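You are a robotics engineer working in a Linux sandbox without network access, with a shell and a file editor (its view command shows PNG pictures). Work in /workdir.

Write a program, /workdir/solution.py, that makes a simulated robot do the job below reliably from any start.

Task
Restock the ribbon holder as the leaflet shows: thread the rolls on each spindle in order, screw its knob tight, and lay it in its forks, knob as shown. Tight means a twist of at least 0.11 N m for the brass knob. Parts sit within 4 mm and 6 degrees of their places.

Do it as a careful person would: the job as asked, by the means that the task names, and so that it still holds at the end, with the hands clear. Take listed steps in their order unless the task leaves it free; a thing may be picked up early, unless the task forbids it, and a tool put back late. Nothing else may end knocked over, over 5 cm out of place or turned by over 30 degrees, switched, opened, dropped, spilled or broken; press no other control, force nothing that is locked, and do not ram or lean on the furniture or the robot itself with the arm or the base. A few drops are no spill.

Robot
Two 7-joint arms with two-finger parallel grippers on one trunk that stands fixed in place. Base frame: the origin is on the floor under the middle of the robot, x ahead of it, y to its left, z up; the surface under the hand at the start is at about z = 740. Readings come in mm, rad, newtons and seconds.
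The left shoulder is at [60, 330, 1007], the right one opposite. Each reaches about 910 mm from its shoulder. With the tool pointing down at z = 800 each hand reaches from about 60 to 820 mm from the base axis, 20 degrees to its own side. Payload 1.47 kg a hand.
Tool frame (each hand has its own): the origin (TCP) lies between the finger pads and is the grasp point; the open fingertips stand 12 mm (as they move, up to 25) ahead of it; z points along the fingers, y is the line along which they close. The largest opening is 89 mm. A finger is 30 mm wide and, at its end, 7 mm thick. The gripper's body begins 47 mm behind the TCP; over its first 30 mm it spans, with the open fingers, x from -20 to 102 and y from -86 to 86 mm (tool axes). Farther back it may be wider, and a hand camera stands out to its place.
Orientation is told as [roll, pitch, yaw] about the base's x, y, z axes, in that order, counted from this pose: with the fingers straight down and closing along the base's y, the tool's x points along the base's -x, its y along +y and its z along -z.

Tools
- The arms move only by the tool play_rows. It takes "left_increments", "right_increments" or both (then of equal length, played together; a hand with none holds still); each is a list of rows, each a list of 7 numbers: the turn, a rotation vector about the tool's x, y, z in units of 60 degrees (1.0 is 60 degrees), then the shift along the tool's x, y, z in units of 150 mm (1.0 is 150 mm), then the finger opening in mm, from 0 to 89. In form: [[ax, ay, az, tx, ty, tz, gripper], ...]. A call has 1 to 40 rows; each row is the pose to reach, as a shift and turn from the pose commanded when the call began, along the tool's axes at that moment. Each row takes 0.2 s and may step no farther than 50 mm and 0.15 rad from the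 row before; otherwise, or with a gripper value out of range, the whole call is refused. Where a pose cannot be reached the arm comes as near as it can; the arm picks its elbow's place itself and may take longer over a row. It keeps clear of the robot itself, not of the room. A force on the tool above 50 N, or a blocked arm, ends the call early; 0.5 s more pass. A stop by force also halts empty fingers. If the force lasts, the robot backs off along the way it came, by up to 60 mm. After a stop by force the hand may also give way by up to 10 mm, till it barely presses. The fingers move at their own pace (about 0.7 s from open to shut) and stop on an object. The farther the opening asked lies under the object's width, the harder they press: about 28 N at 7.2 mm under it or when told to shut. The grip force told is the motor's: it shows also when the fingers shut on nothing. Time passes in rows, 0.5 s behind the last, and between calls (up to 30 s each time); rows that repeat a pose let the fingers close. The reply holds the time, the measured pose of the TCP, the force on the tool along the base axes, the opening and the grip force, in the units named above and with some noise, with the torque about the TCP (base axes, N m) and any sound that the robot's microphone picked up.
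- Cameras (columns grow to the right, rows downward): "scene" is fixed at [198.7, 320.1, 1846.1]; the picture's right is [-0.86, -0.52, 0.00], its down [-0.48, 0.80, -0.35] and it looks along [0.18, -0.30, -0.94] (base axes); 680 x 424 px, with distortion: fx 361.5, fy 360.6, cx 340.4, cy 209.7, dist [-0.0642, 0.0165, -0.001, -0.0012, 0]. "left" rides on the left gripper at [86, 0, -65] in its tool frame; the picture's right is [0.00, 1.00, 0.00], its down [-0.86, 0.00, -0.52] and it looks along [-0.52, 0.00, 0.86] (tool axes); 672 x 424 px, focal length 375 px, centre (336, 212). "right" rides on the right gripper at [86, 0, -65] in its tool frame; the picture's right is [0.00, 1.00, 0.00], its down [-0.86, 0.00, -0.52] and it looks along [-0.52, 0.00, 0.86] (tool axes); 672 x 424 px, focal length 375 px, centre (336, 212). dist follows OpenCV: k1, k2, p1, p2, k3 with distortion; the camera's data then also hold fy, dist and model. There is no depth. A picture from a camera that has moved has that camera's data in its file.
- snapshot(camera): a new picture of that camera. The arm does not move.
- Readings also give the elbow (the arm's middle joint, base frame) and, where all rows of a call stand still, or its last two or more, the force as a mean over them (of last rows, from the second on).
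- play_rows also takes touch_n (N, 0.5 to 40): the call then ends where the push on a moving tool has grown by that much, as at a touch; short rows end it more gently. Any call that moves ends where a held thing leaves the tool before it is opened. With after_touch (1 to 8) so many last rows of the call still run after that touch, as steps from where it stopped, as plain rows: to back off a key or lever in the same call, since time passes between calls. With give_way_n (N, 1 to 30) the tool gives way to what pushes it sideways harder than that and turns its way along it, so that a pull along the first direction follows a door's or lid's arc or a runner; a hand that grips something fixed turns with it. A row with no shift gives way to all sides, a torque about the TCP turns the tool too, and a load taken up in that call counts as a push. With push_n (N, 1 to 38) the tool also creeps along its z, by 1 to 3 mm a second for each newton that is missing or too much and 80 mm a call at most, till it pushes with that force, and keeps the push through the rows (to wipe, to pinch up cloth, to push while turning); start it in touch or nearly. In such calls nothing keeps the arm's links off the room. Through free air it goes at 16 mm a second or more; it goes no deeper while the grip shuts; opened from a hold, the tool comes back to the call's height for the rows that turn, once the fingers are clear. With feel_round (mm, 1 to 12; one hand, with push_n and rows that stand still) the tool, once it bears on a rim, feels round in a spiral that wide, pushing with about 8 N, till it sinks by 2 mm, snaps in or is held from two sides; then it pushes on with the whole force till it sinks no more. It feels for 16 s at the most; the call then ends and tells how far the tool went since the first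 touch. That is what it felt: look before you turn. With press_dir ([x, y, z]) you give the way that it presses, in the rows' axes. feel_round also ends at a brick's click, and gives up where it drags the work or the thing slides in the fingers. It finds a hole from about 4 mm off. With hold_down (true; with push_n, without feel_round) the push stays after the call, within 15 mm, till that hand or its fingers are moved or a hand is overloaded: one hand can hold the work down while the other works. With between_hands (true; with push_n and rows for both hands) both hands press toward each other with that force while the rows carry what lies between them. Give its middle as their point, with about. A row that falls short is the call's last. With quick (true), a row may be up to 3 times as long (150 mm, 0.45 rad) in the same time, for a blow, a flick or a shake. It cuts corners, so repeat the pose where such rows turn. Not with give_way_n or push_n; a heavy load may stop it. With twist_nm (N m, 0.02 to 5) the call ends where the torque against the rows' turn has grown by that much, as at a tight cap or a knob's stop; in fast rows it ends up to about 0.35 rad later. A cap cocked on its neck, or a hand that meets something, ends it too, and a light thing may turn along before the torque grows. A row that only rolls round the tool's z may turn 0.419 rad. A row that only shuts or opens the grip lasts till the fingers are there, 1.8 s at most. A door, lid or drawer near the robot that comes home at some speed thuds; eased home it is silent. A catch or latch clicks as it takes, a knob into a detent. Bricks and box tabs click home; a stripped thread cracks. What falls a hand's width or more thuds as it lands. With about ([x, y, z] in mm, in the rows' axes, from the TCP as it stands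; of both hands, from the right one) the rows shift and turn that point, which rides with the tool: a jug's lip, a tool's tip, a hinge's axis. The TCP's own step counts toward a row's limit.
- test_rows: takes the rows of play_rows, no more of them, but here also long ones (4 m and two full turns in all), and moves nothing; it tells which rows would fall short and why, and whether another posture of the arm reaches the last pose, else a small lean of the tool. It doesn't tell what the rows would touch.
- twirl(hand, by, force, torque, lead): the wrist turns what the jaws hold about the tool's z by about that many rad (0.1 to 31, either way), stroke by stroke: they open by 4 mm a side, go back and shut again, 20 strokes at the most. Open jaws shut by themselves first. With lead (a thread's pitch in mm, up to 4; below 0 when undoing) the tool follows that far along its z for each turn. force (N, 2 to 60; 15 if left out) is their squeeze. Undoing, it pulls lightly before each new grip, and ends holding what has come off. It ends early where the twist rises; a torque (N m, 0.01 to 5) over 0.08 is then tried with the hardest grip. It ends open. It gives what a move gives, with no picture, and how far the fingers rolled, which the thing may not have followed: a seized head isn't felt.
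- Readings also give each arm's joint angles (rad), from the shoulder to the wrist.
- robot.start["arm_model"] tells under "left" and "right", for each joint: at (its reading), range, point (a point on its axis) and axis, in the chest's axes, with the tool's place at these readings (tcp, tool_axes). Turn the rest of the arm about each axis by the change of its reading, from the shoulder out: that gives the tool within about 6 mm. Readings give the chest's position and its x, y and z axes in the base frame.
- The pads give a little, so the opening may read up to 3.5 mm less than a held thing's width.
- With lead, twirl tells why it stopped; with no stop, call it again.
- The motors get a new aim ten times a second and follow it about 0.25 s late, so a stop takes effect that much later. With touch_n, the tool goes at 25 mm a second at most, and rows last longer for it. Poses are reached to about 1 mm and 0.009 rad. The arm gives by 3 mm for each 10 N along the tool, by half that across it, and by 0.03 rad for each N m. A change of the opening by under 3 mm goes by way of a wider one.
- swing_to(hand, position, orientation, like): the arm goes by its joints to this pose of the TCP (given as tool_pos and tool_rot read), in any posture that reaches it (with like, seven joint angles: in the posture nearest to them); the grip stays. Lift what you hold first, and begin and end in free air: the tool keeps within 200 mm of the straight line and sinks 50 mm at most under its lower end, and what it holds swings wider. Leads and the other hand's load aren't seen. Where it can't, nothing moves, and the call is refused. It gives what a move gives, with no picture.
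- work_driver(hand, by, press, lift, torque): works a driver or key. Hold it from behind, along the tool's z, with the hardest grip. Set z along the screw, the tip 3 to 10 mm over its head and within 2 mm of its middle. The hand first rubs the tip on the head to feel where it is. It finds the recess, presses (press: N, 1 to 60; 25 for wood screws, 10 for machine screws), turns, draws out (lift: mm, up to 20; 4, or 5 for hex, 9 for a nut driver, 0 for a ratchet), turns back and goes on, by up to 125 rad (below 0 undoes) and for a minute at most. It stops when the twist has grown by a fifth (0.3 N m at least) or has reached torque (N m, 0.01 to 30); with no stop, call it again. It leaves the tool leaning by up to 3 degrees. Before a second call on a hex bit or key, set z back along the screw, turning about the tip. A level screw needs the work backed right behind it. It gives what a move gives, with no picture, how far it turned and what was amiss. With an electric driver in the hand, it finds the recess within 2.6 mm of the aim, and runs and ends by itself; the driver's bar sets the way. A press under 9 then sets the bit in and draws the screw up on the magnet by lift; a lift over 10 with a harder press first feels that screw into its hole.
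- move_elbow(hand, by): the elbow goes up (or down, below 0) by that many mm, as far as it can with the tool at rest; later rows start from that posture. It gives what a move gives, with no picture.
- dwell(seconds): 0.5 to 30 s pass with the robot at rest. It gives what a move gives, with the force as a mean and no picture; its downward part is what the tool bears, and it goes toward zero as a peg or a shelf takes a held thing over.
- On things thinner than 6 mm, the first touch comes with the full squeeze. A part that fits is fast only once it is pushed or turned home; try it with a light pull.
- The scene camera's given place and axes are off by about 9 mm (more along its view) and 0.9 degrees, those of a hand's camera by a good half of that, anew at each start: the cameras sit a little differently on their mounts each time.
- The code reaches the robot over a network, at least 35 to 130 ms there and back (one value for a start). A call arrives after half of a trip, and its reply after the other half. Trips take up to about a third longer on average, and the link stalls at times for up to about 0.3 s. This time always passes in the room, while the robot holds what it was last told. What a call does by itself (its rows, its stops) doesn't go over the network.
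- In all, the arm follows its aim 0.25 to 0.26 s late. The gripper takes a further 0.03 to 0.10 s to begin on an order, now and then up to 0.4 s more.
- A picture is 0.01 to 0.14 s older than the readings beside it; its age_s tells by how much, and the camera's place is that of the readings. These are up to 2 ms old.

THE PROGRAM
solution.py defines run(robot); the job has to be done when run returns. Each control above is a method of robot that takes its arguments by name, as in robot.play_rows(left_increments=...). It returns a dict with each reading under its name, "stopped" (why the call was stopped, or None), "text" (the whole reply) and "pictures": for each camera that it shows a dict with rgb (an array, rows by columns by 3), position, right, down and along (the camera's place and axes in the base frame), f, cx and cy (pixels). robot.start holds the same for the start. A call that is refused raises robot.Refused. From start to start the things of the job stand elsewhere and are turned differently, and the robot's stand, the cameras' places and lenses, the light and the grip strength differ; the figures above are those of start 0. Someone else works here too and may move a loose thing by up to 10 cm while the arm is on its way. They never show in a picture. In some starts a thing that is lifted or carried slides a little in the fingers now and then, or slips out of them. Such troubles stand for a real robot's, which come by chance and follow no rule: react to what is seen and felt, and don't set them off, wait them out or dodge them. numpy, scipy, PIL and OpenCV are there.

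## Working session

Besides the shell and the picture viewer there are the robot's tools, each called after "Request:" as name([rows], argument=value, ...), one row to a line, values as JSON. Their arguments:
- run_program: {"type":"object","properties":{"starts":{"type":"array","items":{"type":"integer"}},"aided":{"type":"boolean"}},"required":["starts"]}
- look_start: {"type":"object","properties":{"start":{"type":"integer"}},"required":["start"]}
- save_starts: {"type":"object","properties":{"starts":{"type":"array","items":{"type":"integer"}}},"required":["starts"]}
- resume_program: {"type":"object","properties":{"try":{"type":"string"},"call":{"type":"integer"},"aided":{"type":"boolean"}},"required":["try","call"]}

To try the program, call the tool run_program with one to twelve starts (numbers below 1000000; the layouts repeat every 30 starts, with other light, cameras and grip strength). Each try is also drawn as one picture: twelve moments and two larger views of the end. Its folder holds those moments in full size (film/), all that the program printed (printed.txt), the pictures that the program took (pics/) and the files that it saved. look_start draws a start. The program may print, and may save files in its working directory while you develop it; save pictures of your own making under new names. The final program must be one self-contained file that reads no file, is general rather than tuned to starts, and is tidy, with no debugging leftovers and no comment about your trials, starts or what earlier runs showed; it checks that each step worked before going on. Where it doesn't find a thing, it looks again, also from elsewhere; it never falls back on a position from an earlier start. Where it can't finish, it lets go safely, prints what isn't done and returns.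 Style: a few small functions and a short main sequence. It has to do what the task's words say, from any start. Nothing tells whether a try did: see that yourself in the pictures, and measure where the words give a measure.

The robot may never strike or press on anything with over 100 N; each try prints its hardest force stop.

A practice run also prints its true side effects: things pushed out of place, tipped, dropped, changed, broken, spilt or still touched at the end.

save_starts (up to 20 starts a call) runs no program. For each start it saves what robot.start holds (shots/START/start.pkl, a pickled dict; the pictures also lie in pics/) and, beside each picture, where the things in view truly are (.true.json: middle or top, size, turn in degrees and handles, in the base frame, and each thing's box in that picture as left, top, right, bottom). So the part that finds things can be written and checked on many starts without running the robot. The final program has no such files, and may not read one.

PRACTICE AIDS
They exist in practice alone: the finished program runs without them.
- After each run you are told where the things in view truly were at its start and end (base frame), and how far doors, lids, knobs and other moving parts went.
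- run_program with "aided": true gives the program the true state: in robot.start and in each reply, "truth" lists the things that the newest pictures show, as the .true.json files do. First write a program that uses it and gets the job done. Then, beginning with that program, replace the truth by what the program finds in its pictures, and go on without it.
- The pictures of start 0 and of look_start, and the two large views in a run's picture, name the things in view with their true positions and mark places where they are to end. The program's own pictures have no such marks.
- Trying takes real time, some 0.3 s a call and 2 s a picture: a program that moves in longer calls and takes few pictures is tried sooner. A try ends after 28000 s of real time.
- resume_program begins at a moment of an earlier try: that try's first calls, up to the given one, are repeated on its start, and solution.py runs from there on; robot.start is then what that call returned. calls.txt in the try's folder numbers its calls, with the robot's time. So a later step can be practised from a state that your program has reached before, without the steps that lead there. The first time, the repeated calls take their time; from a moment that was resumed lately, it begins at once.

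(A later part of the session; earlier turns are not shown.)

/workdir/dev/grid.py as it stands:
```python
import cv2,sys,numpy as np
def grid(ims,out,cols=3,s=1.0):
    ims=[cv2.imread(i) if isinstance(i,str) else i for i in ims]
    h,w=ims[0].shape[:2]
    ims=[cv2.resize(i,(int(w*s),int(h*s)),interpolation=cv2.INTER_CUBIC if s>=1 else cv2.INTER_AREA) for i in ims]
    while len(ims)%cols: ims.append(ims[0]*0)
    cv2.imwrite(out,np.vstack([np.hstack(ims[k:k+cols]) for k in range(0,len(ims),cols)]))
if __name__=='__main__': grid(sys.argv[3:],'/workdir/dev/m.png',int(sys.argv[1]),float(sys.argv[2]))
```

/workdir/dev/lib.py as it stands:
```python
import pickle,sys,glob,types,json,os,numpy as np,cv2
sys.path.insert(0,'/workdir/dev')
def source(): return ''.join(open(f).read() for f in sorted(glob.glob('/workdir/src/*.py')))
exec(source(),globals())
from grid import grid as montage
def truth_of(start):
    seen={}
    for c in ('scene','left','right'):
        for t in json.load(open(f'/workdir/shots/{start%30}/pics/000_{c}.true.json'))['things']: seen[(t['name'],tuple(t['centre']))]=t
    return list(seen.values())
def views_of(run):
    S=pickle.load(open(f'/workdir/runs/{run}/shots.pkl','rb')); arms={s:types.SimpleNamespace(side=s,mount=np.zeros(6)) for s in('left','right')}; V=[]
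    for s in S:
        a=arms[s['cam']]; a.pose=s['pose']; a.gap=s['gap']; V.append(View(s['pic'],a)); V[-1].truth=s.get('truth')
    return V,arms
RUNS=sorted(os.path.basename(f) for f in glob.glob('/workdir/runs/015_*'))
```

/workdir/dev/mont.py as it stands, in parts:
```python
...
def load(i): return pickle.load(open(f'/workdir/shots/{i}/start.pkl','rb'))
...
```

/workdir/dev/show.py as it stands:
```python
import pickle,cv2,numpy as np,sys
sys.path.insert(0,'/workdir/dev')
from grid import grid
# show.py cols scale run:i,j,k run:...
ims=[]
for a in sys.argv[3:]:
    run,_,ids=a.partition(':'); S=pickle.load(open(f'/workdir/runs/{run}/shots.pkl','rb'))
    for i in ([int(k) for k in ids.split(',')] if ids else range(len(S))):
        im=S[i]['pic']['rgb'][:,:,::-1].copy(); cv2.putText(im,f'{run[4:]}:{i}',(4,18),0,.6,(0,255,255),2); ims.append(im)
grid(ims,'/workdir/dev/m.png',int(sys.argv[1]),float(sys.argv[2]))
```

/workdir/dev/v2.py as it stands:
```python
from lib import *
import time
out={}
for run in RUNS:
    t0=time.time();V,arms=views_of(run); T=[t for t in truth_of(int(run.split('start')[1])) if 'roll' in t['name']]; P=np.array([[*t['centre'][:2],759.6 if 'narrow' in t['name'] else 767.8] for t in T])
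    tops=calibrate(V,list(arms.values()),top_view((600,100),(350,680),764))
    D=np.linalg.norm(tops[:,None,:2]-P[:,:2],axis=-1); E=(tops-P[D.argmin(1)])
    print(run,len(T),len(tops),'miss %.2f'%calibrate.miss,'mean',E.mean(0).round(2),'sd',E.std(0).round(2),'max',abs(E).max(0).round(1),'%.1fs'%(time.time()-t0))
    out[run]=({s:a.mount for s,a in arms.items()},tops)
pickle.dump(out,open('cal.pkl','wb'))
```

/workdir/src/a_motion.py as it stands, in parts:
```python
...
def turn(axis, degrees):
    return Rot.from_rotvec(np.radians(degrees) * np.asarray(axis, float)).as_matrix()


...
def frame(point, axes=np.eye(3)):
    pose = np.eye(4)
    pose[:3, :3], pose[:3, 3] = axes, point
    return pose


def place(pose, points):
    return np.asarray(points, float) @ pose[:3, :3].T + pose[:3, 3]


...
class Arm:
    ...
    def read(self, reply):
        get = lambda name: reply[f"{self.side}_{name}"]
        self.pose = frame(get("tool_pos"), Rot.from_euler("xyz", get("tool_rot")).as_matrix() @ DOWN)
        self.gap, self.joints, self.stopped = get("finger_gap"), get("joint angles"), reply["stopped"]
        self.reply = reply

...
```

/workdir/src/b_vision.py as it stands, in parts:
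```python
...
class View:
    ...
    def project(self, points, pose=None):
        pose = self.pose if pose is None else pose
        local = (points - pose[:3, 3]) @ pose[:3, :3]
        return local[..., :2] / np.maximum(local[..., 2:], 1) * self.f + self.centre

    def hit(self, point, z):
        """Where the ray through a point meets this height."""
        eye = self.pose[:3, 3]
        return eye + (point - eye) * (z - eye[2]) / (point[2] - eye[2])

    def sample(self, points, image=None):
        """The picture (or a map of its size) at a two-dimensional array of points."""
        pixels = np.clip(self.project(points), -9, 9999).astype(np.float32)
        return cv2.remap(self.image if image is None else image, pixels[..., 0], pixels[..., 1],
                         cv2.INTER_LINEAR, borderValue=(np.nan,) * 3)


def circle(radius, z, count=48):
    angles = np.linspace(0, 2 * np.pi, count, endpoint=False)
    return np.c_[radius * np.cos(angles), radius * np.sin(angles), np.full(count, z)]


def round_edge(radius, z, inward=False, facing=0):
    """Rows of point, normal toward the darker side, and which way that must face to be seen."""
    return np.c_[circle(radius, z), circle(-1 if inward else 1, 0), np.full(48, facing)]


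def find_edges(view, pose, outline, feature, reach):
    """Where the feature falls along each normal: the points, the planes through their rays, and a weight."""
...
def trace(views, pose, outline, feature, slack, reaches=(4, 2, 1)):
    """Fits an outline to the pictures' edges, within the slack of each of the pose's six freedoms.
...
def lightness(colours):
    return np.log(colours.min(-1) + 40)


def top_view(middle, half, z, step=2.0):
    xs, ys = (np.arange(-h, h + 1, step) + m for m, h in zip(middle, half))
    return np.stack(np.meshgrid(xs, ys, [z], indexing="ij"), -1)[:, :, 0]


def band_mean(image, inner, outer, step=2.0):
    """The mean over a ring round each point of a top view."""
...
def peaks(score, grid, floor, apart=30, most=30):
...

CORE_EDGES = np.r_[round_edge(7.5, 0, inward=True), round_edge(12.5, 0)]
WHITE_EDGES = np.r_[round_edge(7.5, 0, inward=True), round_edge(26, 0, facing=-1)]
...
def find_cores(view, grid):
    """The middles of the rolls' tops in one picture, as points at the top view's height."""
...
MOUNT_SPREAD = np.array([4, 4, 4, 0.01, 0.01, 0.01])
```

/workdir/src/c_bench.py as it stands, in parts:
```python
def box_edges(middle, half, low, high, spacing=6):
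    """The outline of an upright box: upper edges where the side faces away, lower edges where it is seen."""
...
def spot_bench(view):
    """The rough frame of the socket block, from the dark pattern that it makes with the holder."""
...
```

```bash
cd /workdir/dev && sed -i "s#runs/015_\*#runs/016_*#" lib.py && python3 v2.py; cat ../runs/016_start24/log.txt; python3 show.py 4 .7 016_start24
```

```text
016_start11 12 12 miss 0.08 mean [ 0.52 -0.91  0.19] sd [0.56 0.61 0.79] max [1.3 1.8 1.5] 5.3s
016_start15 12 12 miss 0.07 mean [ 1.03  0.42 -0.19] sd [0.73 0.54 0.8 ] max [2.1 1.7 2. ] 5.4s
016_start24 12 12 miss 0.06 mean [0.17 0.4  0.78] sd [0.58 0.93 1.86] max [1.2 2.1 4.4] 3.7s
016_start26 12 12 miss 0.07 mean [-0.07 -0.45  1.43] sd [0.45 0.52 0.68] max [0.7 1.4 2.5] 5.2s
016_start36 12 12 miss 0.07 mean [ 0.66  0.32 -0.14] sd [0.48 0.52 0.88] max [1.4 1.4 2. ] 4.7s
016_start37 12 12 miss 0.04 mean [ 0.57 -0.14  3.67] sd [0.62 0.58 0.83] max [1.4 1.2 4.6] 3.8s
016_start38 12 12 miss 0.08 mean [-0.71  0.96  0.8 ] sd [0.39 0.85 1.16] max [1.4 3.3 2.6] 3.8s
016_start39 12 12 miss 0.08 mean [ 0.76  0.13 -2.33] sd [0.69 0.65 0.71] max [2.  1.6 4.3] 4.6s
016_start4 12 12 miss 0.05 mean [-0.64  0.29  4.23] sd [0.57 0.46 0.64] max [1.5 0.8 5.1] 4.1s
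left 12.8 [ 561.  100. 1210.] [-0.9  0.   0.8] [ 0.07 -0.09  0.44  1.62 -0.24  1.13  0.56] None
left 15.8 [ 561.  414. 1160.] [-0.2  0.1  0.9] [-0.2  -0.12  0.21  1.76 -0.46  1.25  1.16] None
left 18.7 [537. 289. 985.] [-0.5 -0.6  0. ] [-0.04  0.1   0.39  1.93 -0.58  1.32  2.03] None
left 22.9 [561. 268. 990.] [-0.2  0.2  0.2] [ 0.03 -0.21  0.11  2.42 -0.12  0.4   0.24] None
left 27.8 [537. 367. 985.] [0.  0.1 0.4] [ 0.04  0.1  -0.37  1.94  0.58  1.31 -2.03] None
left 29.6 [ 567.  425. 1160.] [-1.9 -0.9 -0.2] [-0.06  0.15 -0.43  1.41  0.6   1.66 -1.67] None
right 40.6 [ 535. -108. 1159.] [-1.3 -1.4  1.1] [ 0.32  0.17  0.42  1.4  -0.62  1.65  1.78] None
right 43.3 [510.  10. 985.] [0.  0.1 0.8] [ 0.55  0.54  0.4   1.32 -0.59  1.63  2.5 ] None
right 47.4 [561.  48. 990.] [-0.2 -0.3  0.2] [ 0.21  0.3   0.6   1.79 -0.76  0.82  1.21] None
right 51.9 [537. -51. 985.] [ 0.4 -0.5  0.2] [-0.77  0.25  1.22  2.01  0.33  0.8  -1.27] None
right 53.8 [ 567. -109. 1160.] [-1.  -1.5  1.1] [-0.94 -0.    1.18  1.64  0.47  1.22 -1.08] None
```

View /workdir/dev/m.png

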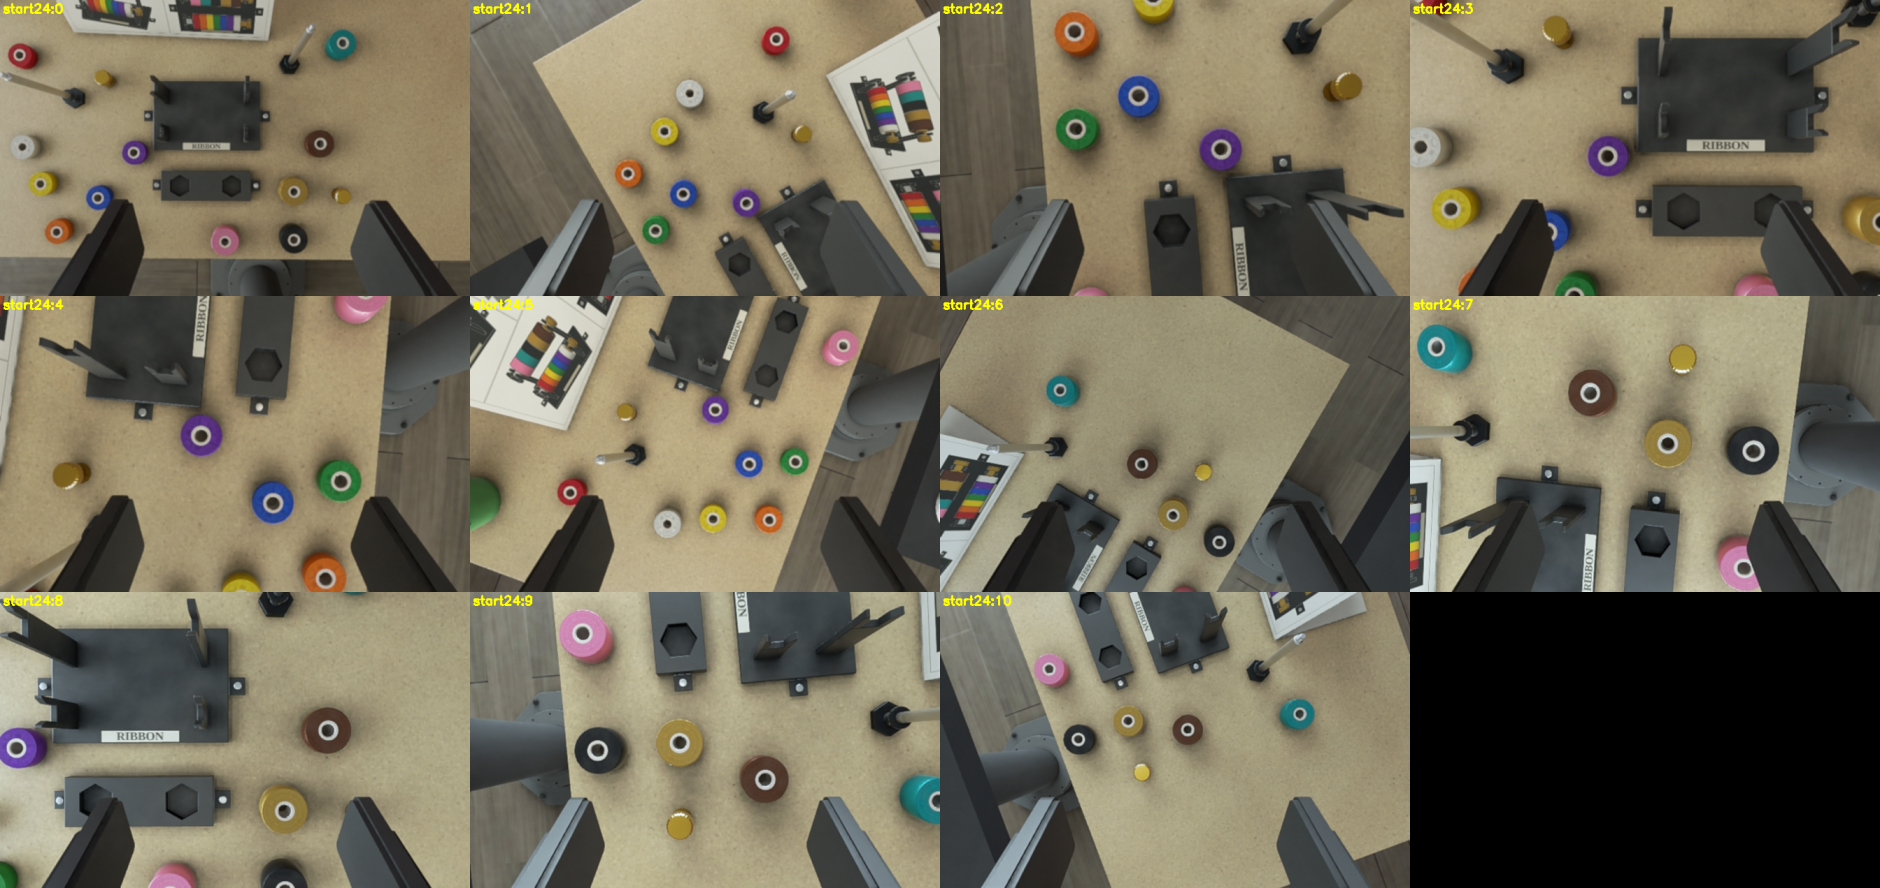

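```bash
cd /workdir/dev && cat > v3.py <<'EOF'
from lib import *
np.set_printoptions(suppress=True,linewidth=200)
for run in RUNS:
    V,arms=views_of(run); T=[t for t in truth_of(int(run.split('start')[1])) if 'roll' in t['name']]; P=np.array([[*t['centre'][:2],759.6 if 'narrow' in t['name'] else 767.8] for t in T])
    g=top_view((600,100),(350,680),764)
    for side in arms:
        a=arms[side]; obs=[]
        for v in V:
            if v.arm is a:
                for p in find_cores(v,g):
                    d=np.linalg.norm(P[:,:2]-p[:2],axis=1)
                    if d.min()<25: obs.append((v,d.argmin(),v.project(p)))
        def res(x,free):
            a.mount=x[:6]*MOUNT_SPREAD; W=frame(x[6:9]*free,Rot.from_rotvec(x[9:12]*free*.003).as_matrix()); c=P.mean(0)
            Q=place(W,P-c)+c+np.c_[x[12:].reshape(-1,2),np.zeros(12)]
            return np.r_[np.ravel([v.project(Q[i])-uv for v,i,uv in obs]),x[12:]*.3,x[6:12]*.01]
        o=[]
        for free in (0,1):
            s=least_squares(res,np.zeros(36),args=(free,),loss='soft_l1',f_scale=.2); o.append(np.sqrt(np.mean(s.fun[:2*len(obs)]**2)))
        print(run,side[0],len(obs),'rms',np.round(o,2),'mount',(s.x[:6]*MOUNT_SPREAD*[1,1,1,1e3,1e3,1e3]).round(1),'world',(s.x[6:12]*[1,1,1,3,3,3]).round(1))
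EOF
python3 v3.py
```

```text
016_start11 l 42 rms [0.13 0.12] mount [ 7.3 -1.3 -1.8  8.3 11.8  1.8] world [ 0.8 -1.4 -1.6  0.1  1.6 -0.6]
016_start11 r 23 rms [0.2 0.2] mount [ 2.5  4.6  0.1 -4.7 -4.2 -8.1] world [-0.7 -0.1 -6.5  0.6 -8.2  2.4]
016_start15 l 37 rms [0.17 0.16] mount [ 0.8 -2.  -4.7  6.4  0.2 -0.3] world [ 1.3  0.7  4.8  0.  -4.6 -0.8]
016_start15 r 22 rms [0.2  0.19] mount [-0.9 -0.4  2.1  9.7 -4.2 -0.6] world [ 0.4  0.2  2.1  3.2 -3.3  0.4]
016_start24 l 34 rms [0.28 0.27] mount [-4.6  3.2 -1.1  7.3 -5.9 -3.5] world [-0.1  0.9  3.5 -2.9  0.9 -1.5]
016_start24 r 21 rms [0.07 0.06] mount [-1.2 -0.3 -1.3 -5.6  5.9 -1. ] world [-0.4 -0.6  1.9  1.2 -0.9  1.4]
016_start26 l 28 rms [0.17 0.14] mount [ 4.7 -7.  27.1  0.6  4.9  8.9] world [ -0.1  -0.8 -17.3  -2.    2.3   1. ]
016_start26 r 24 rms [0.15 0.14] mount [ 0.7  2.6 -0.6  1.8  0.6  6.9] world [ 0.3 -0.1 -0.1 -1.1 -1.5 -2. ]
016_start36 l 31 rms [0.12 0.12] mount [  2.8  -0.9 -17.    3.3   7.8 -10.1] world [ 0.9 -0.1  5.5 -2.   1.4  1.2]
016_start36 r 24 rms [0.19 0.17] mount [ -1.6  -2.6 -13.1   2.4   1.5  -1.2] world [ 0.1  0.9  6.7 -2.2 -8.4  2.5]
016_start37 l 42 rms [0.12 0.1 ] mount [ -0.3   2.6 -16.8  10.7  -0.4   8.5] world [ 0.4  0.2 22.5  0.1 -0.  -2.3]
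016_start37 r 20 rms [0.12 0.06] mount [ 1.8 -0.5 14.  -3.7  0.2 13. ] world [-0.3 -0.6 -4.4  5.6 -7.3  1.3]
016_start38 l 45 rms [0.19 0.17] mount [ -2.2   0.4 -24.   -0.5  -6.2  -7.7] world [-0.4  1.  20.4  1.6 -1.3  2.6]
016_start38 r 20 rms [0.12 0.12] mount [ -2.    5.9 -18.3   0.7  -0.8  12.9] world [-0.3  0.4 16.3 -0.7  2.6 -1.7]
016_start39 l 36 rms [0.14 0.12] mount [  1.1   6.4 -20.1   3.3  -1.7  -4.1] world [ 1.1  0.  18.   0.4  1.8 -0.3]
016_start39 r 27 rms [0.16 0.13] mount [ -5.2   1.9 -17.    7.6  -3.  -12. ] world [-1.   0.1  8.3  2.  -1.2  3.1]
016_start4 l 35 rms [0.09 0.09] mount [ -0.1  -0.9 -10.3  -2.9 -11.2   1.8] world [-0.8  0.4  2.3  0.1 -0.7  0.6]
016_start4 r 20 rms [0.13 0.1 ] mount [ 1.8  3.   4.9 10.8 -5.3 -0.4] world [ 0.2  0.   4.   2.8  3.2 -1.2]
```

```bash
cd /workdir/dev && cat >> lib.py <<'EOF'
NAMES='red orange yellow green blue purple white pink teal black gold brown'.split()
def ordered(start):
    "all things in their true order (merge of partial lists)"
    L=[json.load(open(f'/workdir/shots/{start%30}/pics/000_{c}.true.json'))['things'] for c in ('scene','left','right')]
    for f in glob.glob(f'/workdir/runs/01[56]_start*/shots.pkl'):
        if int(f.split('start')[1].split('/')[0])%30==start%30:
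            for s in pickle.load(open(f,'rb')):
                T=s['truth']
                if isinstance(T,dict): T=sum([v['things'] if isinstance(v,dict) else v for v in T.values() if isinstance(v,(list,dict))],[])
                L.append(T)
    return max(L,key=len)
EOF
cat > v4.py <<'EOF'
from lib import *
np.set_printoptions(suppress=True,linewidth=200)
C={n:[] for n in NAMES}
for run in sorted(os.path.basename(f) for f in glob.glob('/workdir/runs/01[56]_*')):
    V,arms=views_of(run); T=[t for t in ordered(int(run.split('start')[1])) if 'roll' in t['name']]
    if len(T)<12: print(run,len(T)); continue
    P=np.array([t['centre'] for t in T]); g=top_view((600,100),(350,680),764)
    for v in V:
        for p in find_cores(v,g):
            d=np.linalg.norm(P[:,:2]-p[:2],axis=1)
            if d.min()<25:
                w,c=np.nanmedian(v.sample(p+np.array([circle(10,0),circle(19,0)])),1); C[NAMES[d.argmin()]].append(np.r_[c,w])
pickle.dump(C,open('col.pkl','wb'))
for n,c in C.items():
    c=np.array(c); r=c[:,:3]/c[:,3:]; print(n,len(c),np.median(r,0).round(2),r.std(0).round(2),r.min(0).round(2),r.max(0).round(2),c[:,3].min(),c[:,3].max())
EOF
python3 v4.py
```

```text
red 65 [0.75 0.19 0.24] [0.04 0.03 0.03] [0.7  0.16 0.22] [0.93 0.29 0.35] 180.3418 255.0
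orange 63 [0.92 0.5  0.2 ] [0.03 0.03 0.03] [0.87 0.47 0.15] [1.   0.6  0.27] 190.21777 255.0
yellow 82 [0.94 0.89 0.21] [0.02 0.02 0.04] [0.91 0.86 0.15] [1.   0.98 0.37] 172.39648 255.0
green 73 [0.22 0.61 0.33] [0.02 0.03 0.03] [0.2  0.57 0.29] [0.28 0.72 0.41] 173.99414 254.8623
blue 72 [0.21 0.38 0.84] [0.03 0.03 0.04] [0.19 0.35 0.76] [0.3  0.45 0.94] 173.55225 255.0
purple 84 [0.46 0.27 0.73] [0.03 0.02 0.04] [0.43 0.24 0.67] [0.59 0.34 0.86] 172.46387 255.0
white 70 [0.95 0.98 1.  ] [0.02 0.01 0.01] [0.93 0.96 0.98] [1.   1.01 1.03] 175.70654 255.0
pink 72 [0.95 0.6  0.79] [0.02 0.02 0.03] [0.89 0.57 0.74] [1.   0.64 0.84] 168.2461 255.0
teal 81 [0.16 0.63 0.67] [0.02 0.02 0.03] [0.13 0.59 0.62] [0.21 0.75 0.75] 154.06445 254.92578
black 86 [0.19 0.2  0.22] [0.02 0.02 0.02] [0.16 0.16 0.18] [0.25 0.26 0.29] 158.22266 253.58594
gold 86 [0.74 0.62 0.32] [0.02 0.02 0.02] [0.69 0.58 0.28] [0.78 0.67 0.4 ] 164.58887 255.0
brown 87 [0.4  0.27 0.22] [0.02 0.02 0.02] [0.36 0.24 0.19] [0.45 0.31 0.26] 160.61523 255.0
```

```bash
cd /workdir && python3 - <<'EOF'
s=open('src/b_vision.py').read()
i=s.index("CORE_EDGES =")
s=s[:i].rstrip()+'\n'
open('src/b_vision.py','w').write(s)
EOF
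cat > src/b2_parts.py <<'EOF'


TABLE = 740.0
# The leaflet's rolls from the hex head on, with each ribbon's colour as a share of its white core's.
NARROW = {"red": (0.75, 0.19, 0.24), "orange": (0.92, 0.50, 0.20), "yellow": (0.94, 0.89, 0.21),
          "green": (0.22, 0.61, 0.33), "blue": (0.21, 0.38, 0.84), "purple": (0.46, 0.27, 0.73),
          "white": (0.95, 0.98, 1.00)}
WIDE = {"pink": (0.95, 0.60, 0.79), "teal": (0.16, 0.63, 0.67), "black": (0.19, 0.20, 0.22),
        "gold": (0.74, 0.62, 0.32), "brown": (0.40, 0.27, 0.22)}
COLOURS = {**NARROW, **WIDE}
# Each part as cylinders along its axis: radius, from, to.
SHAPES = {**{name: [(26, 0, 19.6)] for name in NARROW}, **{name: [(29, 0, 27.8)] for name in WIDE},
          "knob": [(14, 0, 3), (7.5, 3, 21), (16, 21, 33)],
          "spindle": [(22, 0, 7), (7.5, 7, 25), (14, 25, 28), (7, 28, 173), (4, 173, 183)]}
MOUNT_SPREAD = np.array([4, 4, 4, 0.01, 0.01, 0.01])
FLAT = (9, 9, 0, 0, 0, 0)


def height(name):
    return SHAPES[name][-1][2]


def brassiness(colours):
    return np.log((colours[..., 0] + 20) / (colours[..., 2] + 20))


def brightness(colours):
    return -np.log(colours.max(-1) + 60)


def hex_edges():
    side = [[20, y, z, 1, 0, 0, facing] for y in np.linspace(-9, 9, 8) for z, facing in ((7, -1), (0, 1))]
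    side = np.array(side, float)
    return np.vstack([np.c_[side[:, :3] @ turn(Z, a).T, side[:, 3:6] @ turn(Z, a).T, side[:, 6]] for a in range(30, 390, 60)])


def outline(name):
    """The edges by which a part is located, and the feature that falls across them."""
    if name == "knob":
        return np.r_[round_edge(16, 33, facing=-1), round_edge(16, 21, facing=1)], brassiness
    if name == "spindle":
        return hex_edges(), darkness
    second = round_edge(26, height(name), facing=-1) if name == "white" else round_edge(12.5, height(name))
    return np.r_[round_edge(7.5, height(name), inward=True), second], lightness


def ribbon_colour(view, top):
    core, ribbon = np.median(view.sample(place(top, [circle(10, 0), circle(19, 0)])), 1)
    misses = {name: np.linalg.norm(ribbon / core - colour) for name, colour in COLOURS.items()}
    name = min(misses, key=misses.get)
    return name if misses[name] < 0.3 else None


def find_rolls(view, middle, half):
    """The rolls that lie flat on the table in one picture: their poses by colour."""
    grid = top_view(middle, half, TABLE + 24)
    light = lightness(view.sample(grid))
    ring = band_mean(light, 8.5, 11.5)
    spread = np.sqrt(np.maximum(band_mean(light ** 2, 8.5, 11.5) - ring ** 2, 0))
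    rolls = {}
    for point in peaks(ring - spread - band_mean(light, 0, 5), grid, 0.25):
        name = ribbon_colour(view, frame(point))
        if name and name not in rolls:
            foot = lambda top: frame(view.hit(top, TABLE + height(name)) - height(name) * Z)
            pose, share = trace([view], foot(point), *outline(name), (9, 9, 9, 0, 0, 0), (2, 1.5, 1))
            if share > 0.75:
                rolls[name] = foot(place(pose, height(name) * Z))
    return rolls


def calibrate(arm, views, middle, half):
    """Finds how the camera sits on its mount from the rolls that its pictures show; returns their poses."""
    seen = [(view, name, place(pose, height(name) * Z)) for view in views
            for name, pose in find_rolls(view, middle, half).items()]
    names = sorted({name for _, name, _ in seen})
    tops = np.array([np.median([top for _, n, top in seen if n == name], 0) for name in names])
    seen = [(view, names.index(name), view.project(top)) for view, name, top in seen]

    def misses(x):
        arm.mount = x[:6] * MOUNT_SPREAD
        poses, points = {view: view.pose for view in views}, tops + x[6:].reshape(-1, 2) @ [X, Y]
        return np.r_[np.ravel([view.project(points[k], poses[view]) - pixel for view, k, pixel in seen]), 0.15 * x[:6]]

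    x = np.zeros(6 + 2 * len(names))
    for loss, scale in ("soft_l1", 1.0), ("cauchy", 0.25):
        x = least_squares(misses, x, loss=loss, f_scale=scale).x
    calibrate.miss = np.median(abs(misses(x))), len(seen) - len(names)
    return {name: frame([*(top[:2] + d), TABLE]) for name, top, d in zip(names, tops, x[6:].reshape(-1, 2))}


def discs(views, middle, half, z, feature, radius, floor):
    """Places where the pictures agree that a disc of this feature stands out at this height."""
    grid = top_view(middle, half, z)
    maps = [feature(view.sample(grid)) for view in views]
    scores = np.array([band_mean(m, 0.45 * radius * (feature is darkness), radius - 2) - band_mean(m, radius + 4, radius + 10) for m in maps])
    count = np.isfinite(scores).sum(0)
    mean = np.nansum(scores, 0) / np.maximum(count, 1)
    spread = np.sqrt(np.nansum((scores - mean) ** 2, 0) / np.maximum(count, 1))
    return peaks(np.where(count >= min(2, len(views)), mean - spread / 2, 0), grid, floor, most=12)


def find_knobs(views, middle, half):
    fits = [trace(views, frame([x, y, TABLE]), *outline("knob"), FLAT)
            for x, y, _ in discs(views, middle, half, TABLE + 31, brassiness, 16, 0.2)]
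    return fits


def find_spindles(views, middle, half):
    fits = [max((trace(views, frame([x, y, TABLE], turn(Z, yaw)), *outline("spindle"), (9, 9, 0, 0, 0, 0.3))
                 for yaw in (0, 20, 40)), key=lambda fit: fit[1])
            for x, y, _ in discs(views, middle, half, TABLE + 5, darkness, 20, 0.2)]
    return fits
EOF
cat > dev/v5.py <<'EOF'
from lib import *
import time
np.set_printoptions(suppress=True,linewidth=200)
out={}
for run in RUNS:
    t0=time.time();V,arms=views_of(run); T=ordered(int(run.split('start')[1])); R=[t for t in T if 'roll' in t['name']]
    B=spot_bench(V[0])[1]; mid=place(B,[80,0,0])[:2]; half=(270,540); print(run)
    for s,a in arms.items():
        rolls=calibrate(a,[v for v in V if v.arm is a],mid,half)
        E=np.array([p[:2,3]-R[NAMES.index(n)]['centre'][:2] for n,p in rolls.items()]); print('  ',s,len(rolls),np.round(calibrate.miss,2),E.mean(0).round(1),E.std(0).round(1),(a.mount/MOUNT_SPREAD).round(1))
    out[run]={s:a.mount for s,a in arms.items()}
    for name,f in(('knob',find_knobs),('spindle',find_spindles)):
        Q=[t for t in T if name in t['name']]; o=[]
        for p,sh in f(V,mid,half):
            t=min(Q,key=lambda t:np.linalg.norm(t['centre'][:2]-p[:2,3])); e=p[:2,3]-t['centre'][:2]
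            o.append(f"{sh:.2f}"+(f"*{e.round(1)}"+(f"{(np.degrees(np.arctan2(p[1,0],p[0,0]))-t['yaw'])%60-30:.1f}" if name=='spindle' else '') if np.linalg.norm(e)<15 else ''))
        print('  ',name,*o)
pickle.dump(out,open('cal.pkl','wb'))
EOF
cd dev; time python3 v5.py
```

```text
016_start11
   left 11 [ 0.04 27.  ] [ 0.7 -1.5] [0.3 0.2] [ 1.8 -0.3 -0.9  0.8  1.2  0.2]
   right 6 [ 0.08 16.  ] [-0.2 -0.3] [0.4 0.2] [ 0.7  1.1 -1.8 -0.5 -0.5 -0.8]
   knob 0.33 0.69 0.54*[-0.2  0.5] 0.76*[ 3.9 -1.7] 0.26 0.31 0.29 0.29 0.18 0.54 0.19 0.14
   spindle 0.58*[ 1.4 -2.1]3.0 0.30 0.42 0.29 0.41 0.34 0.50 0.25 0.31 0.36 0.36 0.46*[-0.9  3.8]-0.8
016_start15
   left 11 [ 0.08 22.  ] [1.4 0.8] [0.4 0.3] [ 0.2 -0.6  0.   0.6 -0.  -0.1]
   right 7 [ 0.06 13.  ] [0.6 0.4] [0.5 0.6] [-0.1 -0.1  0.8  0.9 -0.5  0.1]
   knob 0.43 0.69*[-0.7  2.9] 0.63*[-1.8 -0.3] 0.36 0.25 0.39 0.18 0.29 0.31 0.16 0.28 0.16
   spindle 0.77*[ 0.7 -0.3]3.6 0.32 0.19 0.35 0.33 0.34 0.26 0.53 0.25 0.23 0.22 0.63
016_start24
   left 12 [ 0.08 19.  ] [-0.1  0.6] [0.4 0.5] [-1.2  0.9  0.5  0.9 -0.6 -0.4]
   right 6 [ 0.04 14.  ] [ 0.  -0.5] [0.4 0.2] [-0.3 -0.1  0.1 -0.6  0.6 -0. ]
   knob 0.41 0.64*[0.3 0.5] 0.72 0.23 0.63*[-3.7  0.3] 0.17 0.33 0.20 0.28 0.19 0.20 0.20
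   spindle 0.87*[ 0.1 -0.4]2.7 0.72*[-0.7  1.1]7.1 0.30 0.32 0.32 0.25 0.41 0.26 0.58 0.26 0.29 0.34
016_start26
   left 8 [ 0.06 16.  ] [-0.3 -0.9] [0.3 0.5] [ 1.2 -1.7  2.3  0.1  0.4  0.8]
   right 6 [ 0.07 13.  ] [-0.2  0. ] [0.6 0.5] [ 0.2  0.6 -0.   0.1  0.1  0.8]
   knob 0.36 0.53 0.55*[-1.5 -0.5] 0.37 0.69*[ 0.7 -0.1] 0.32 0.33 0.15 0.07 0.10 0.40 0.30
   spindle 0.79*[-0.3 -0.4]-2.5 0.70*[-0.  -9.2]-0.3 0.46 0.27 0.43 0.34 0.29 0.32 0.26 0.35 0.35 0.30
016_start36
   left 9 [ 0.05 21.  ] [ 0.7 -0.2] [0.4 0.5] [ 0.7 -0.2 -3.   0.3  0.8 -1. ]
   right 5 [ 0.06 16.  ] [1.  0.9] [0.6 0.3] [-0.4 -0.7 -1.3  0.2  0.1 -0.2]
   knob 0.36 0.54 0.75*[1.4 0.7] 0.55*[ 0.6 -1.3] 0.32 0.24 0.50 0.37 0.29 0.37 0.48 0.41
   spindle 0.75*[ 1.2 -1.3]-0.2 0.85*[0.2 0. ]-0.4 0.41 0.35 0.27 0.34 0.35 0.19 0.34 0.29 0.33 0.34
016_start37
   left 10 [ 0.06 26.  ] [0.6 0.1] [0.9 0.4] [-0.1  0.6  1.4  1.1 -0.   0.9]
   right 5 [ 0.03 12.  ] [ 0.2 -0.6] [0.3 0.3] [ 0.4 -0.1  2.  -0.4  0.1  1.3]
   knob 0.38 0.53 0.82*[ 3.6 -3.2] 0.66*[ 1.4 -0.5] 0.26 0.29 0.47 0.32 0.48 0.26 0.17 0.35
   spindle 0.85*[0.  0.5]3.0 0.75*[1.  0.2]-0.4 0.26 0.23 0.30 0.28 0.29 0.24 0.29 0.21 0.26 0.32
016_start38
   left 11 [ 0.09 28.  ] [-0.6  1.2] [0.5 0.6] [-0.5  0.1 -0.8 -0.1 -0.6 -0.8]
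   right 5 [ 0.08 14.  ] [-0.9  0.2] [0.4 0.3] [-0.5  1.5 -0.4  0.1 -0.1  1.3]
   knob 0.34 0.66 0.45*[-1.  -5.9] 0.82 0.40*[ 3.4 -5.5] 0.24 0.26 0.29 0.30 0.24 0.15 0.28
   spindle 0.80*[-1.3 -0.2]0.8 0.88*[-0.8  0.1]-1.6 0.36 0.40 0.34 0.19 0.62 0.29 0.57 0.28 0.30 0.20
016_start39
   left 11 [ 0.07 22.  ] [1.1 0.1] [0.2 0.3] [ 0.2  1.6 -0.5  0.4 -0.1 -0.5]
   right 7 [ 0.08 17.  ] [-0.2  0.3] [0.3 0.1] [-1.2  0.3 -2.2  0.7 -0.4 -1. ]
   knob 0.34 0.68 0.28 0.93*[ 5.  -5.5] 0.21 0.36 0.30 0.15 0.20 0.15 0.32 0.16
   spindle 0.87*[ 1.  -1.6]-0.0 0.88*[ 0.9 -0.5]0.3 0.22 0.33 0.32 0.34 0.28 0.25 0.26 0.23 0.21 0.21
016_start4
   left 12 [ 0.04 20.  ] [-0.8  0.3] [0.3 0.4] [-0.1 -0.2 -2.  -0.3 -1.1  0.2]
   right 6 [ 0.08 14.  ] [-0.   0.3] [0.2 0.5] [ 0.5  0.7  2.1  1.  -0.6  0. ]
   knob 0.44 0.58 0.64*[-0.8  1.4] 0.76*[-0.9  0.4] 0.28 0.17 0.34 0.38 0.23 0.48 0.30 0.32
   spindle 0.80*[-0.1 -0.6]-2.6 0.82*[-0.3 -0.3]-2.0 0.40 0.34 0.31 0.34 0.33 0.61 0.49 0.26 0.31 0.27
real	1m3.925s
user	1m0.854s
sys	0m2.244s
```

```bash
cd /workdir/dev && cat >> lib.py <<'EOF'
def calibrated(run):
    V,arms=views_of(run)
    for s,m in pickle.load(open('/workdir/dev/cal.pkl','rb'))[run].items(): arms[s].mount=m
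    return V,arms
def crop(v,c,mm=35,size=220,pts=(),img=None):
    uv=v.project(np.array(c,float)); r=mm*v.f/np.linalg.norm(v.pose[:3,3]-c); k=size/2/r
    if not(0<uv[0]<672 and 0<uv[1]<424): return None
    M=np.array([[k,0,size/2-k*uv[0]],[0,k,size/2-k*uv[1]]])
    im=cv2.warpAffine(np.nan_to_num(v.image[:,:,::-1] if img is None else img,nan=128).clip(0,255).astype(np.uint8),M,(size,size),flags=cv2.INTER_CUBIC)
    if im.ndim==2: im=cv2.cvtColor(im,cv2.COLOR_GRAY2BGR)
    for P,col in pts:
        for q in v.project(P): cv2.circle(im,tuple(int(round(x)) for x in M@[*q,1]),1,col,-1)
    return im
EOF
cat > v6.py <<'EOF'
from lib import *
ims=[]
for run,name,k in (('016_start39','knob',1),('016_start38','knob',0),('016_start11','spindle',1),('016_start24','spindle',1),('016_start26','spindle',0)):
    V,arms=calibrated(run); t=[t for t in ordered(int(run.split('start')[1])) if name in t['name']][k]
    p=frame([*t['centre'][:2],t['foot_top_z'][0]],turn(Z,t['yaw']+30)); O,f=outline(name); row=[]
    for v in V:
        l,found,pl,w,_=find_edges(v,p,O,f,3)
        if len(l): row.append(crop(v,place(p,[0,0,15]),pts=[(place(p,l),(0,255,0))]))
    row=[r for r in row if r is not None][:8]; ims+=row+[row[0]*0]*(8-len(row))
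montage(ims,'m.png',8)
EOF
python3 v6.py
```

```text
(no output)
```

View /workdir/dev/m.png

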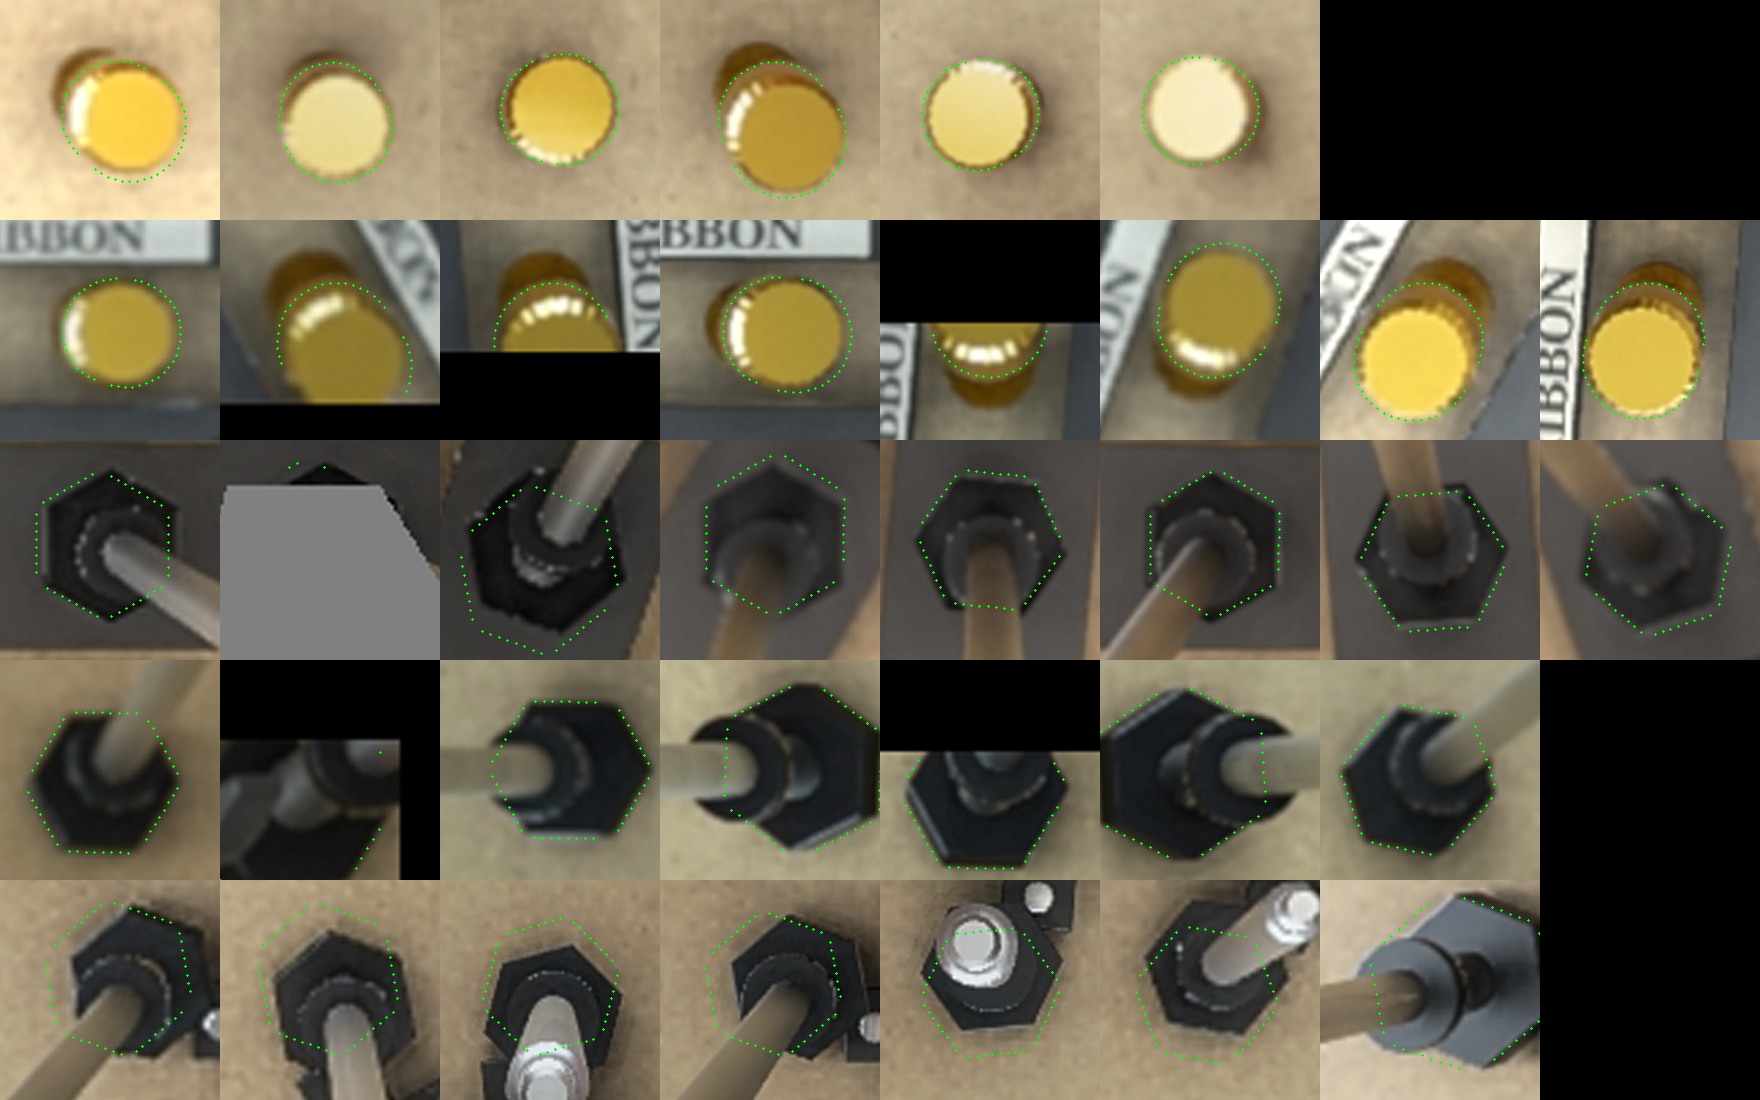

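```bash
cd /workdir && python3 - <<'EOF'
s=open('src/c_bench.py').read()
s=s.replace("return -np.log(colours.max(-1) + 60)","return -np.log(np.maximum(colours[..., 0] - 0.6 * colours[..., 2], 0) + 50)")
open('src/c_bench.py','w').write(s)
EOF
cd dev && cat > v7.py <<'EOF'
from lib import *
np.set_printoptions(suppress=True,linewidth=200)
ims=[];out={}
for run in RUNS:
    V,arms=calibrated(run); sc,B=spot_bench(V[0]); o=[]
    for s,a in arms.items():
        v=[x for x in V if x.arm is a]
        b,sh=trace(v,B,box_edges((0,0),(32,94),0,16),darkness,(9,9,0,0,0,.1),(12,6,2,1))
        h,sh2=trace(v,B,box_edges((150,0),(75,115),0,8),darkness,(9,9,0,0,0,.1),(12,6,2,1))
        o+=[b[:2,3].round(1),round(b[1,0]*1e3,1),round(sh,2),(h-b)[:2,3].round(1),round(h[1,0]*1e3,1),round(sh2,2),'|']
        if s=='left':
            out[run]=b; res=[]
            for O,P in((box_edges((0,0),(32,94),0,16),b),(box_edges((150,0),(75,115),0,8),h)):
                for k in (0,1):
                  for fa in(-1,1):
                    Q=O[(abs(O[:,3+k])>0)&(O[:,6]==fa)]; e=[]
                    for x in v:
                        l,f,pl,w,px=find_edges(x,P,Q,darkness,3); loc=place(np.linalg.inv(P),f); e+=list((abs(loc-Q[:,:3].mean(0))-abs(l-Q[:,:3].mean(0)))[w*px>.1,k])
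                    res.append(np.median(e))
    print(run,round(sc,2),*o,np.round(res,1))
    if len(ims)<6:
        g=place(out[run],top_view((180,50),(400,650),0,2.2))[::-1,::-1]; S=np.array([x.sample(g) for x in V]); im=np.nan_to_num(np.nanmedian(S,0))[:,:,::-1].astype(np.uint8).copy()
        for x in range(-200,600,100): r=int((580-x)/2.2); cv2.line(im,(0,r),(999,r),(0,255,0)); cv2.putText(im,str(x),(0,r),0,.4,(0,0,255))
        for y in range(-600,700,100): c=int((700-y)/2.2); cv2.line(im,(c,0),(c,999),(0,255,0)); cv2.putText(im,str(y),(c,10),0,.4,(0,0,255))
        ims.append(im)
pickle.dump(out,open('bench.pkl','wb'))
montage(ims,'m.png',3)
EOF
python3 v7.py 2>&1 | grep -v -i warn
```

```text
  g=place(out[run],top_view((180,50),(400,650),0,2.2))[::-1,::-1]; S=np.array([x.sample(g) for x in V]); im=np.nan_to_num(np.nanmedian(S,0))[:,:,::-1].astype(np.uint8).copy()
016_start11 0.6 [521.   18.9] -0.9 0.85 [-0.6 -0.9] -5.2 0.72 | [520.2  13.3] 3.0 0.7 [-1.3  7. ] 1.3 0.67 | [-0.1 -0.9  0.7  0.3 -0.3 -0.7 -1.3 -1.3]
016_start15 0.58 [571.5  71. ] -0.4 0.83 [-1.7 -1.4] -0.1 0.7 | [570.1  64.2] 1.8 0.73 [-0.5  7.1] -1.0 0.66 | [-0.2 -1.   0.4  0.2 -0.2 -1.8 -1.2  0.1]
016_start24 0.54 [520.3 171.1] 2.9 0.82 [-2.  -1.7] 2.0 0.65 | [520.  169.1] 2.3 0.88 [-0.5 -0.2] 9.7 0.71 | [-0.3 -1.2  0.2  0.3 -0.3 -1.9 -1.5  0. ]
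016_start26 0.55 [420.   68.4] 1.4 0.84 [-0.6 -1.4] 2.3 0.73 | [420.9  63.1] -4.1 0.71 [-1.4  7.3] -2.5 0.67 | [-0.  -0.6  0.9  0.8 -0.2 -1.1 -0.3  0.6]
016_start36 0.53 [420.6  69.7] -0.8 0.82 [ 0.1 -0.2] -5.6 0.77 | [420.3  63. ] 1.7 0.75 [0.4 7.9] 3.0 0.74 | [-0.1 -0.4  1.3  0.1 -0.4 -0.2 -1.1 -2. ]
016_start37 0.56 [570.4  20.7] -2.4 0.85 [-1.  -1.8] -2.2 0.67 | [570.3  19.3] -0.0 0.96 [-0.9  0.7] 1.0 0.72 | [-0.2 -0.6  1.1  0.1 -0.1 -1.4 -0.5 -1.3]
016_start38 0.56 [520.7 -29. ] 2.1 0.83 [-2.3 -2.2] 3.8 0.6 | [519.8 -36.9] -1.4 0.72 [-1.3  7.7] -2.5 0.66 | [-0.1 -1.6  0.5  0.2 -0.2 -2.3 -1.2  0.3]
016_start39 0.61 [521.7 120.4] 0.5 0.88 [-1.4 -1.2] 0.9 0.69 | [520.  119.4] 0.9 0.85 [-0.9 -0. ] 8.9 0.73 | [-0.2 -0.7  0.6  0.2 -0.2 -1.7 -1.4 -0. ]
016_start4 0.61 [619.4  70.7] -0.0 0.86 [-0.7 -2.6] 4.9 0.65 | [620.3  63.9] -1.9 0.72 [-1.2  6.9] 0.2 0.68 | [ 0.1 -1.6  1.2  0.2 -0.3 -1.2 -1.  -1.2]
```

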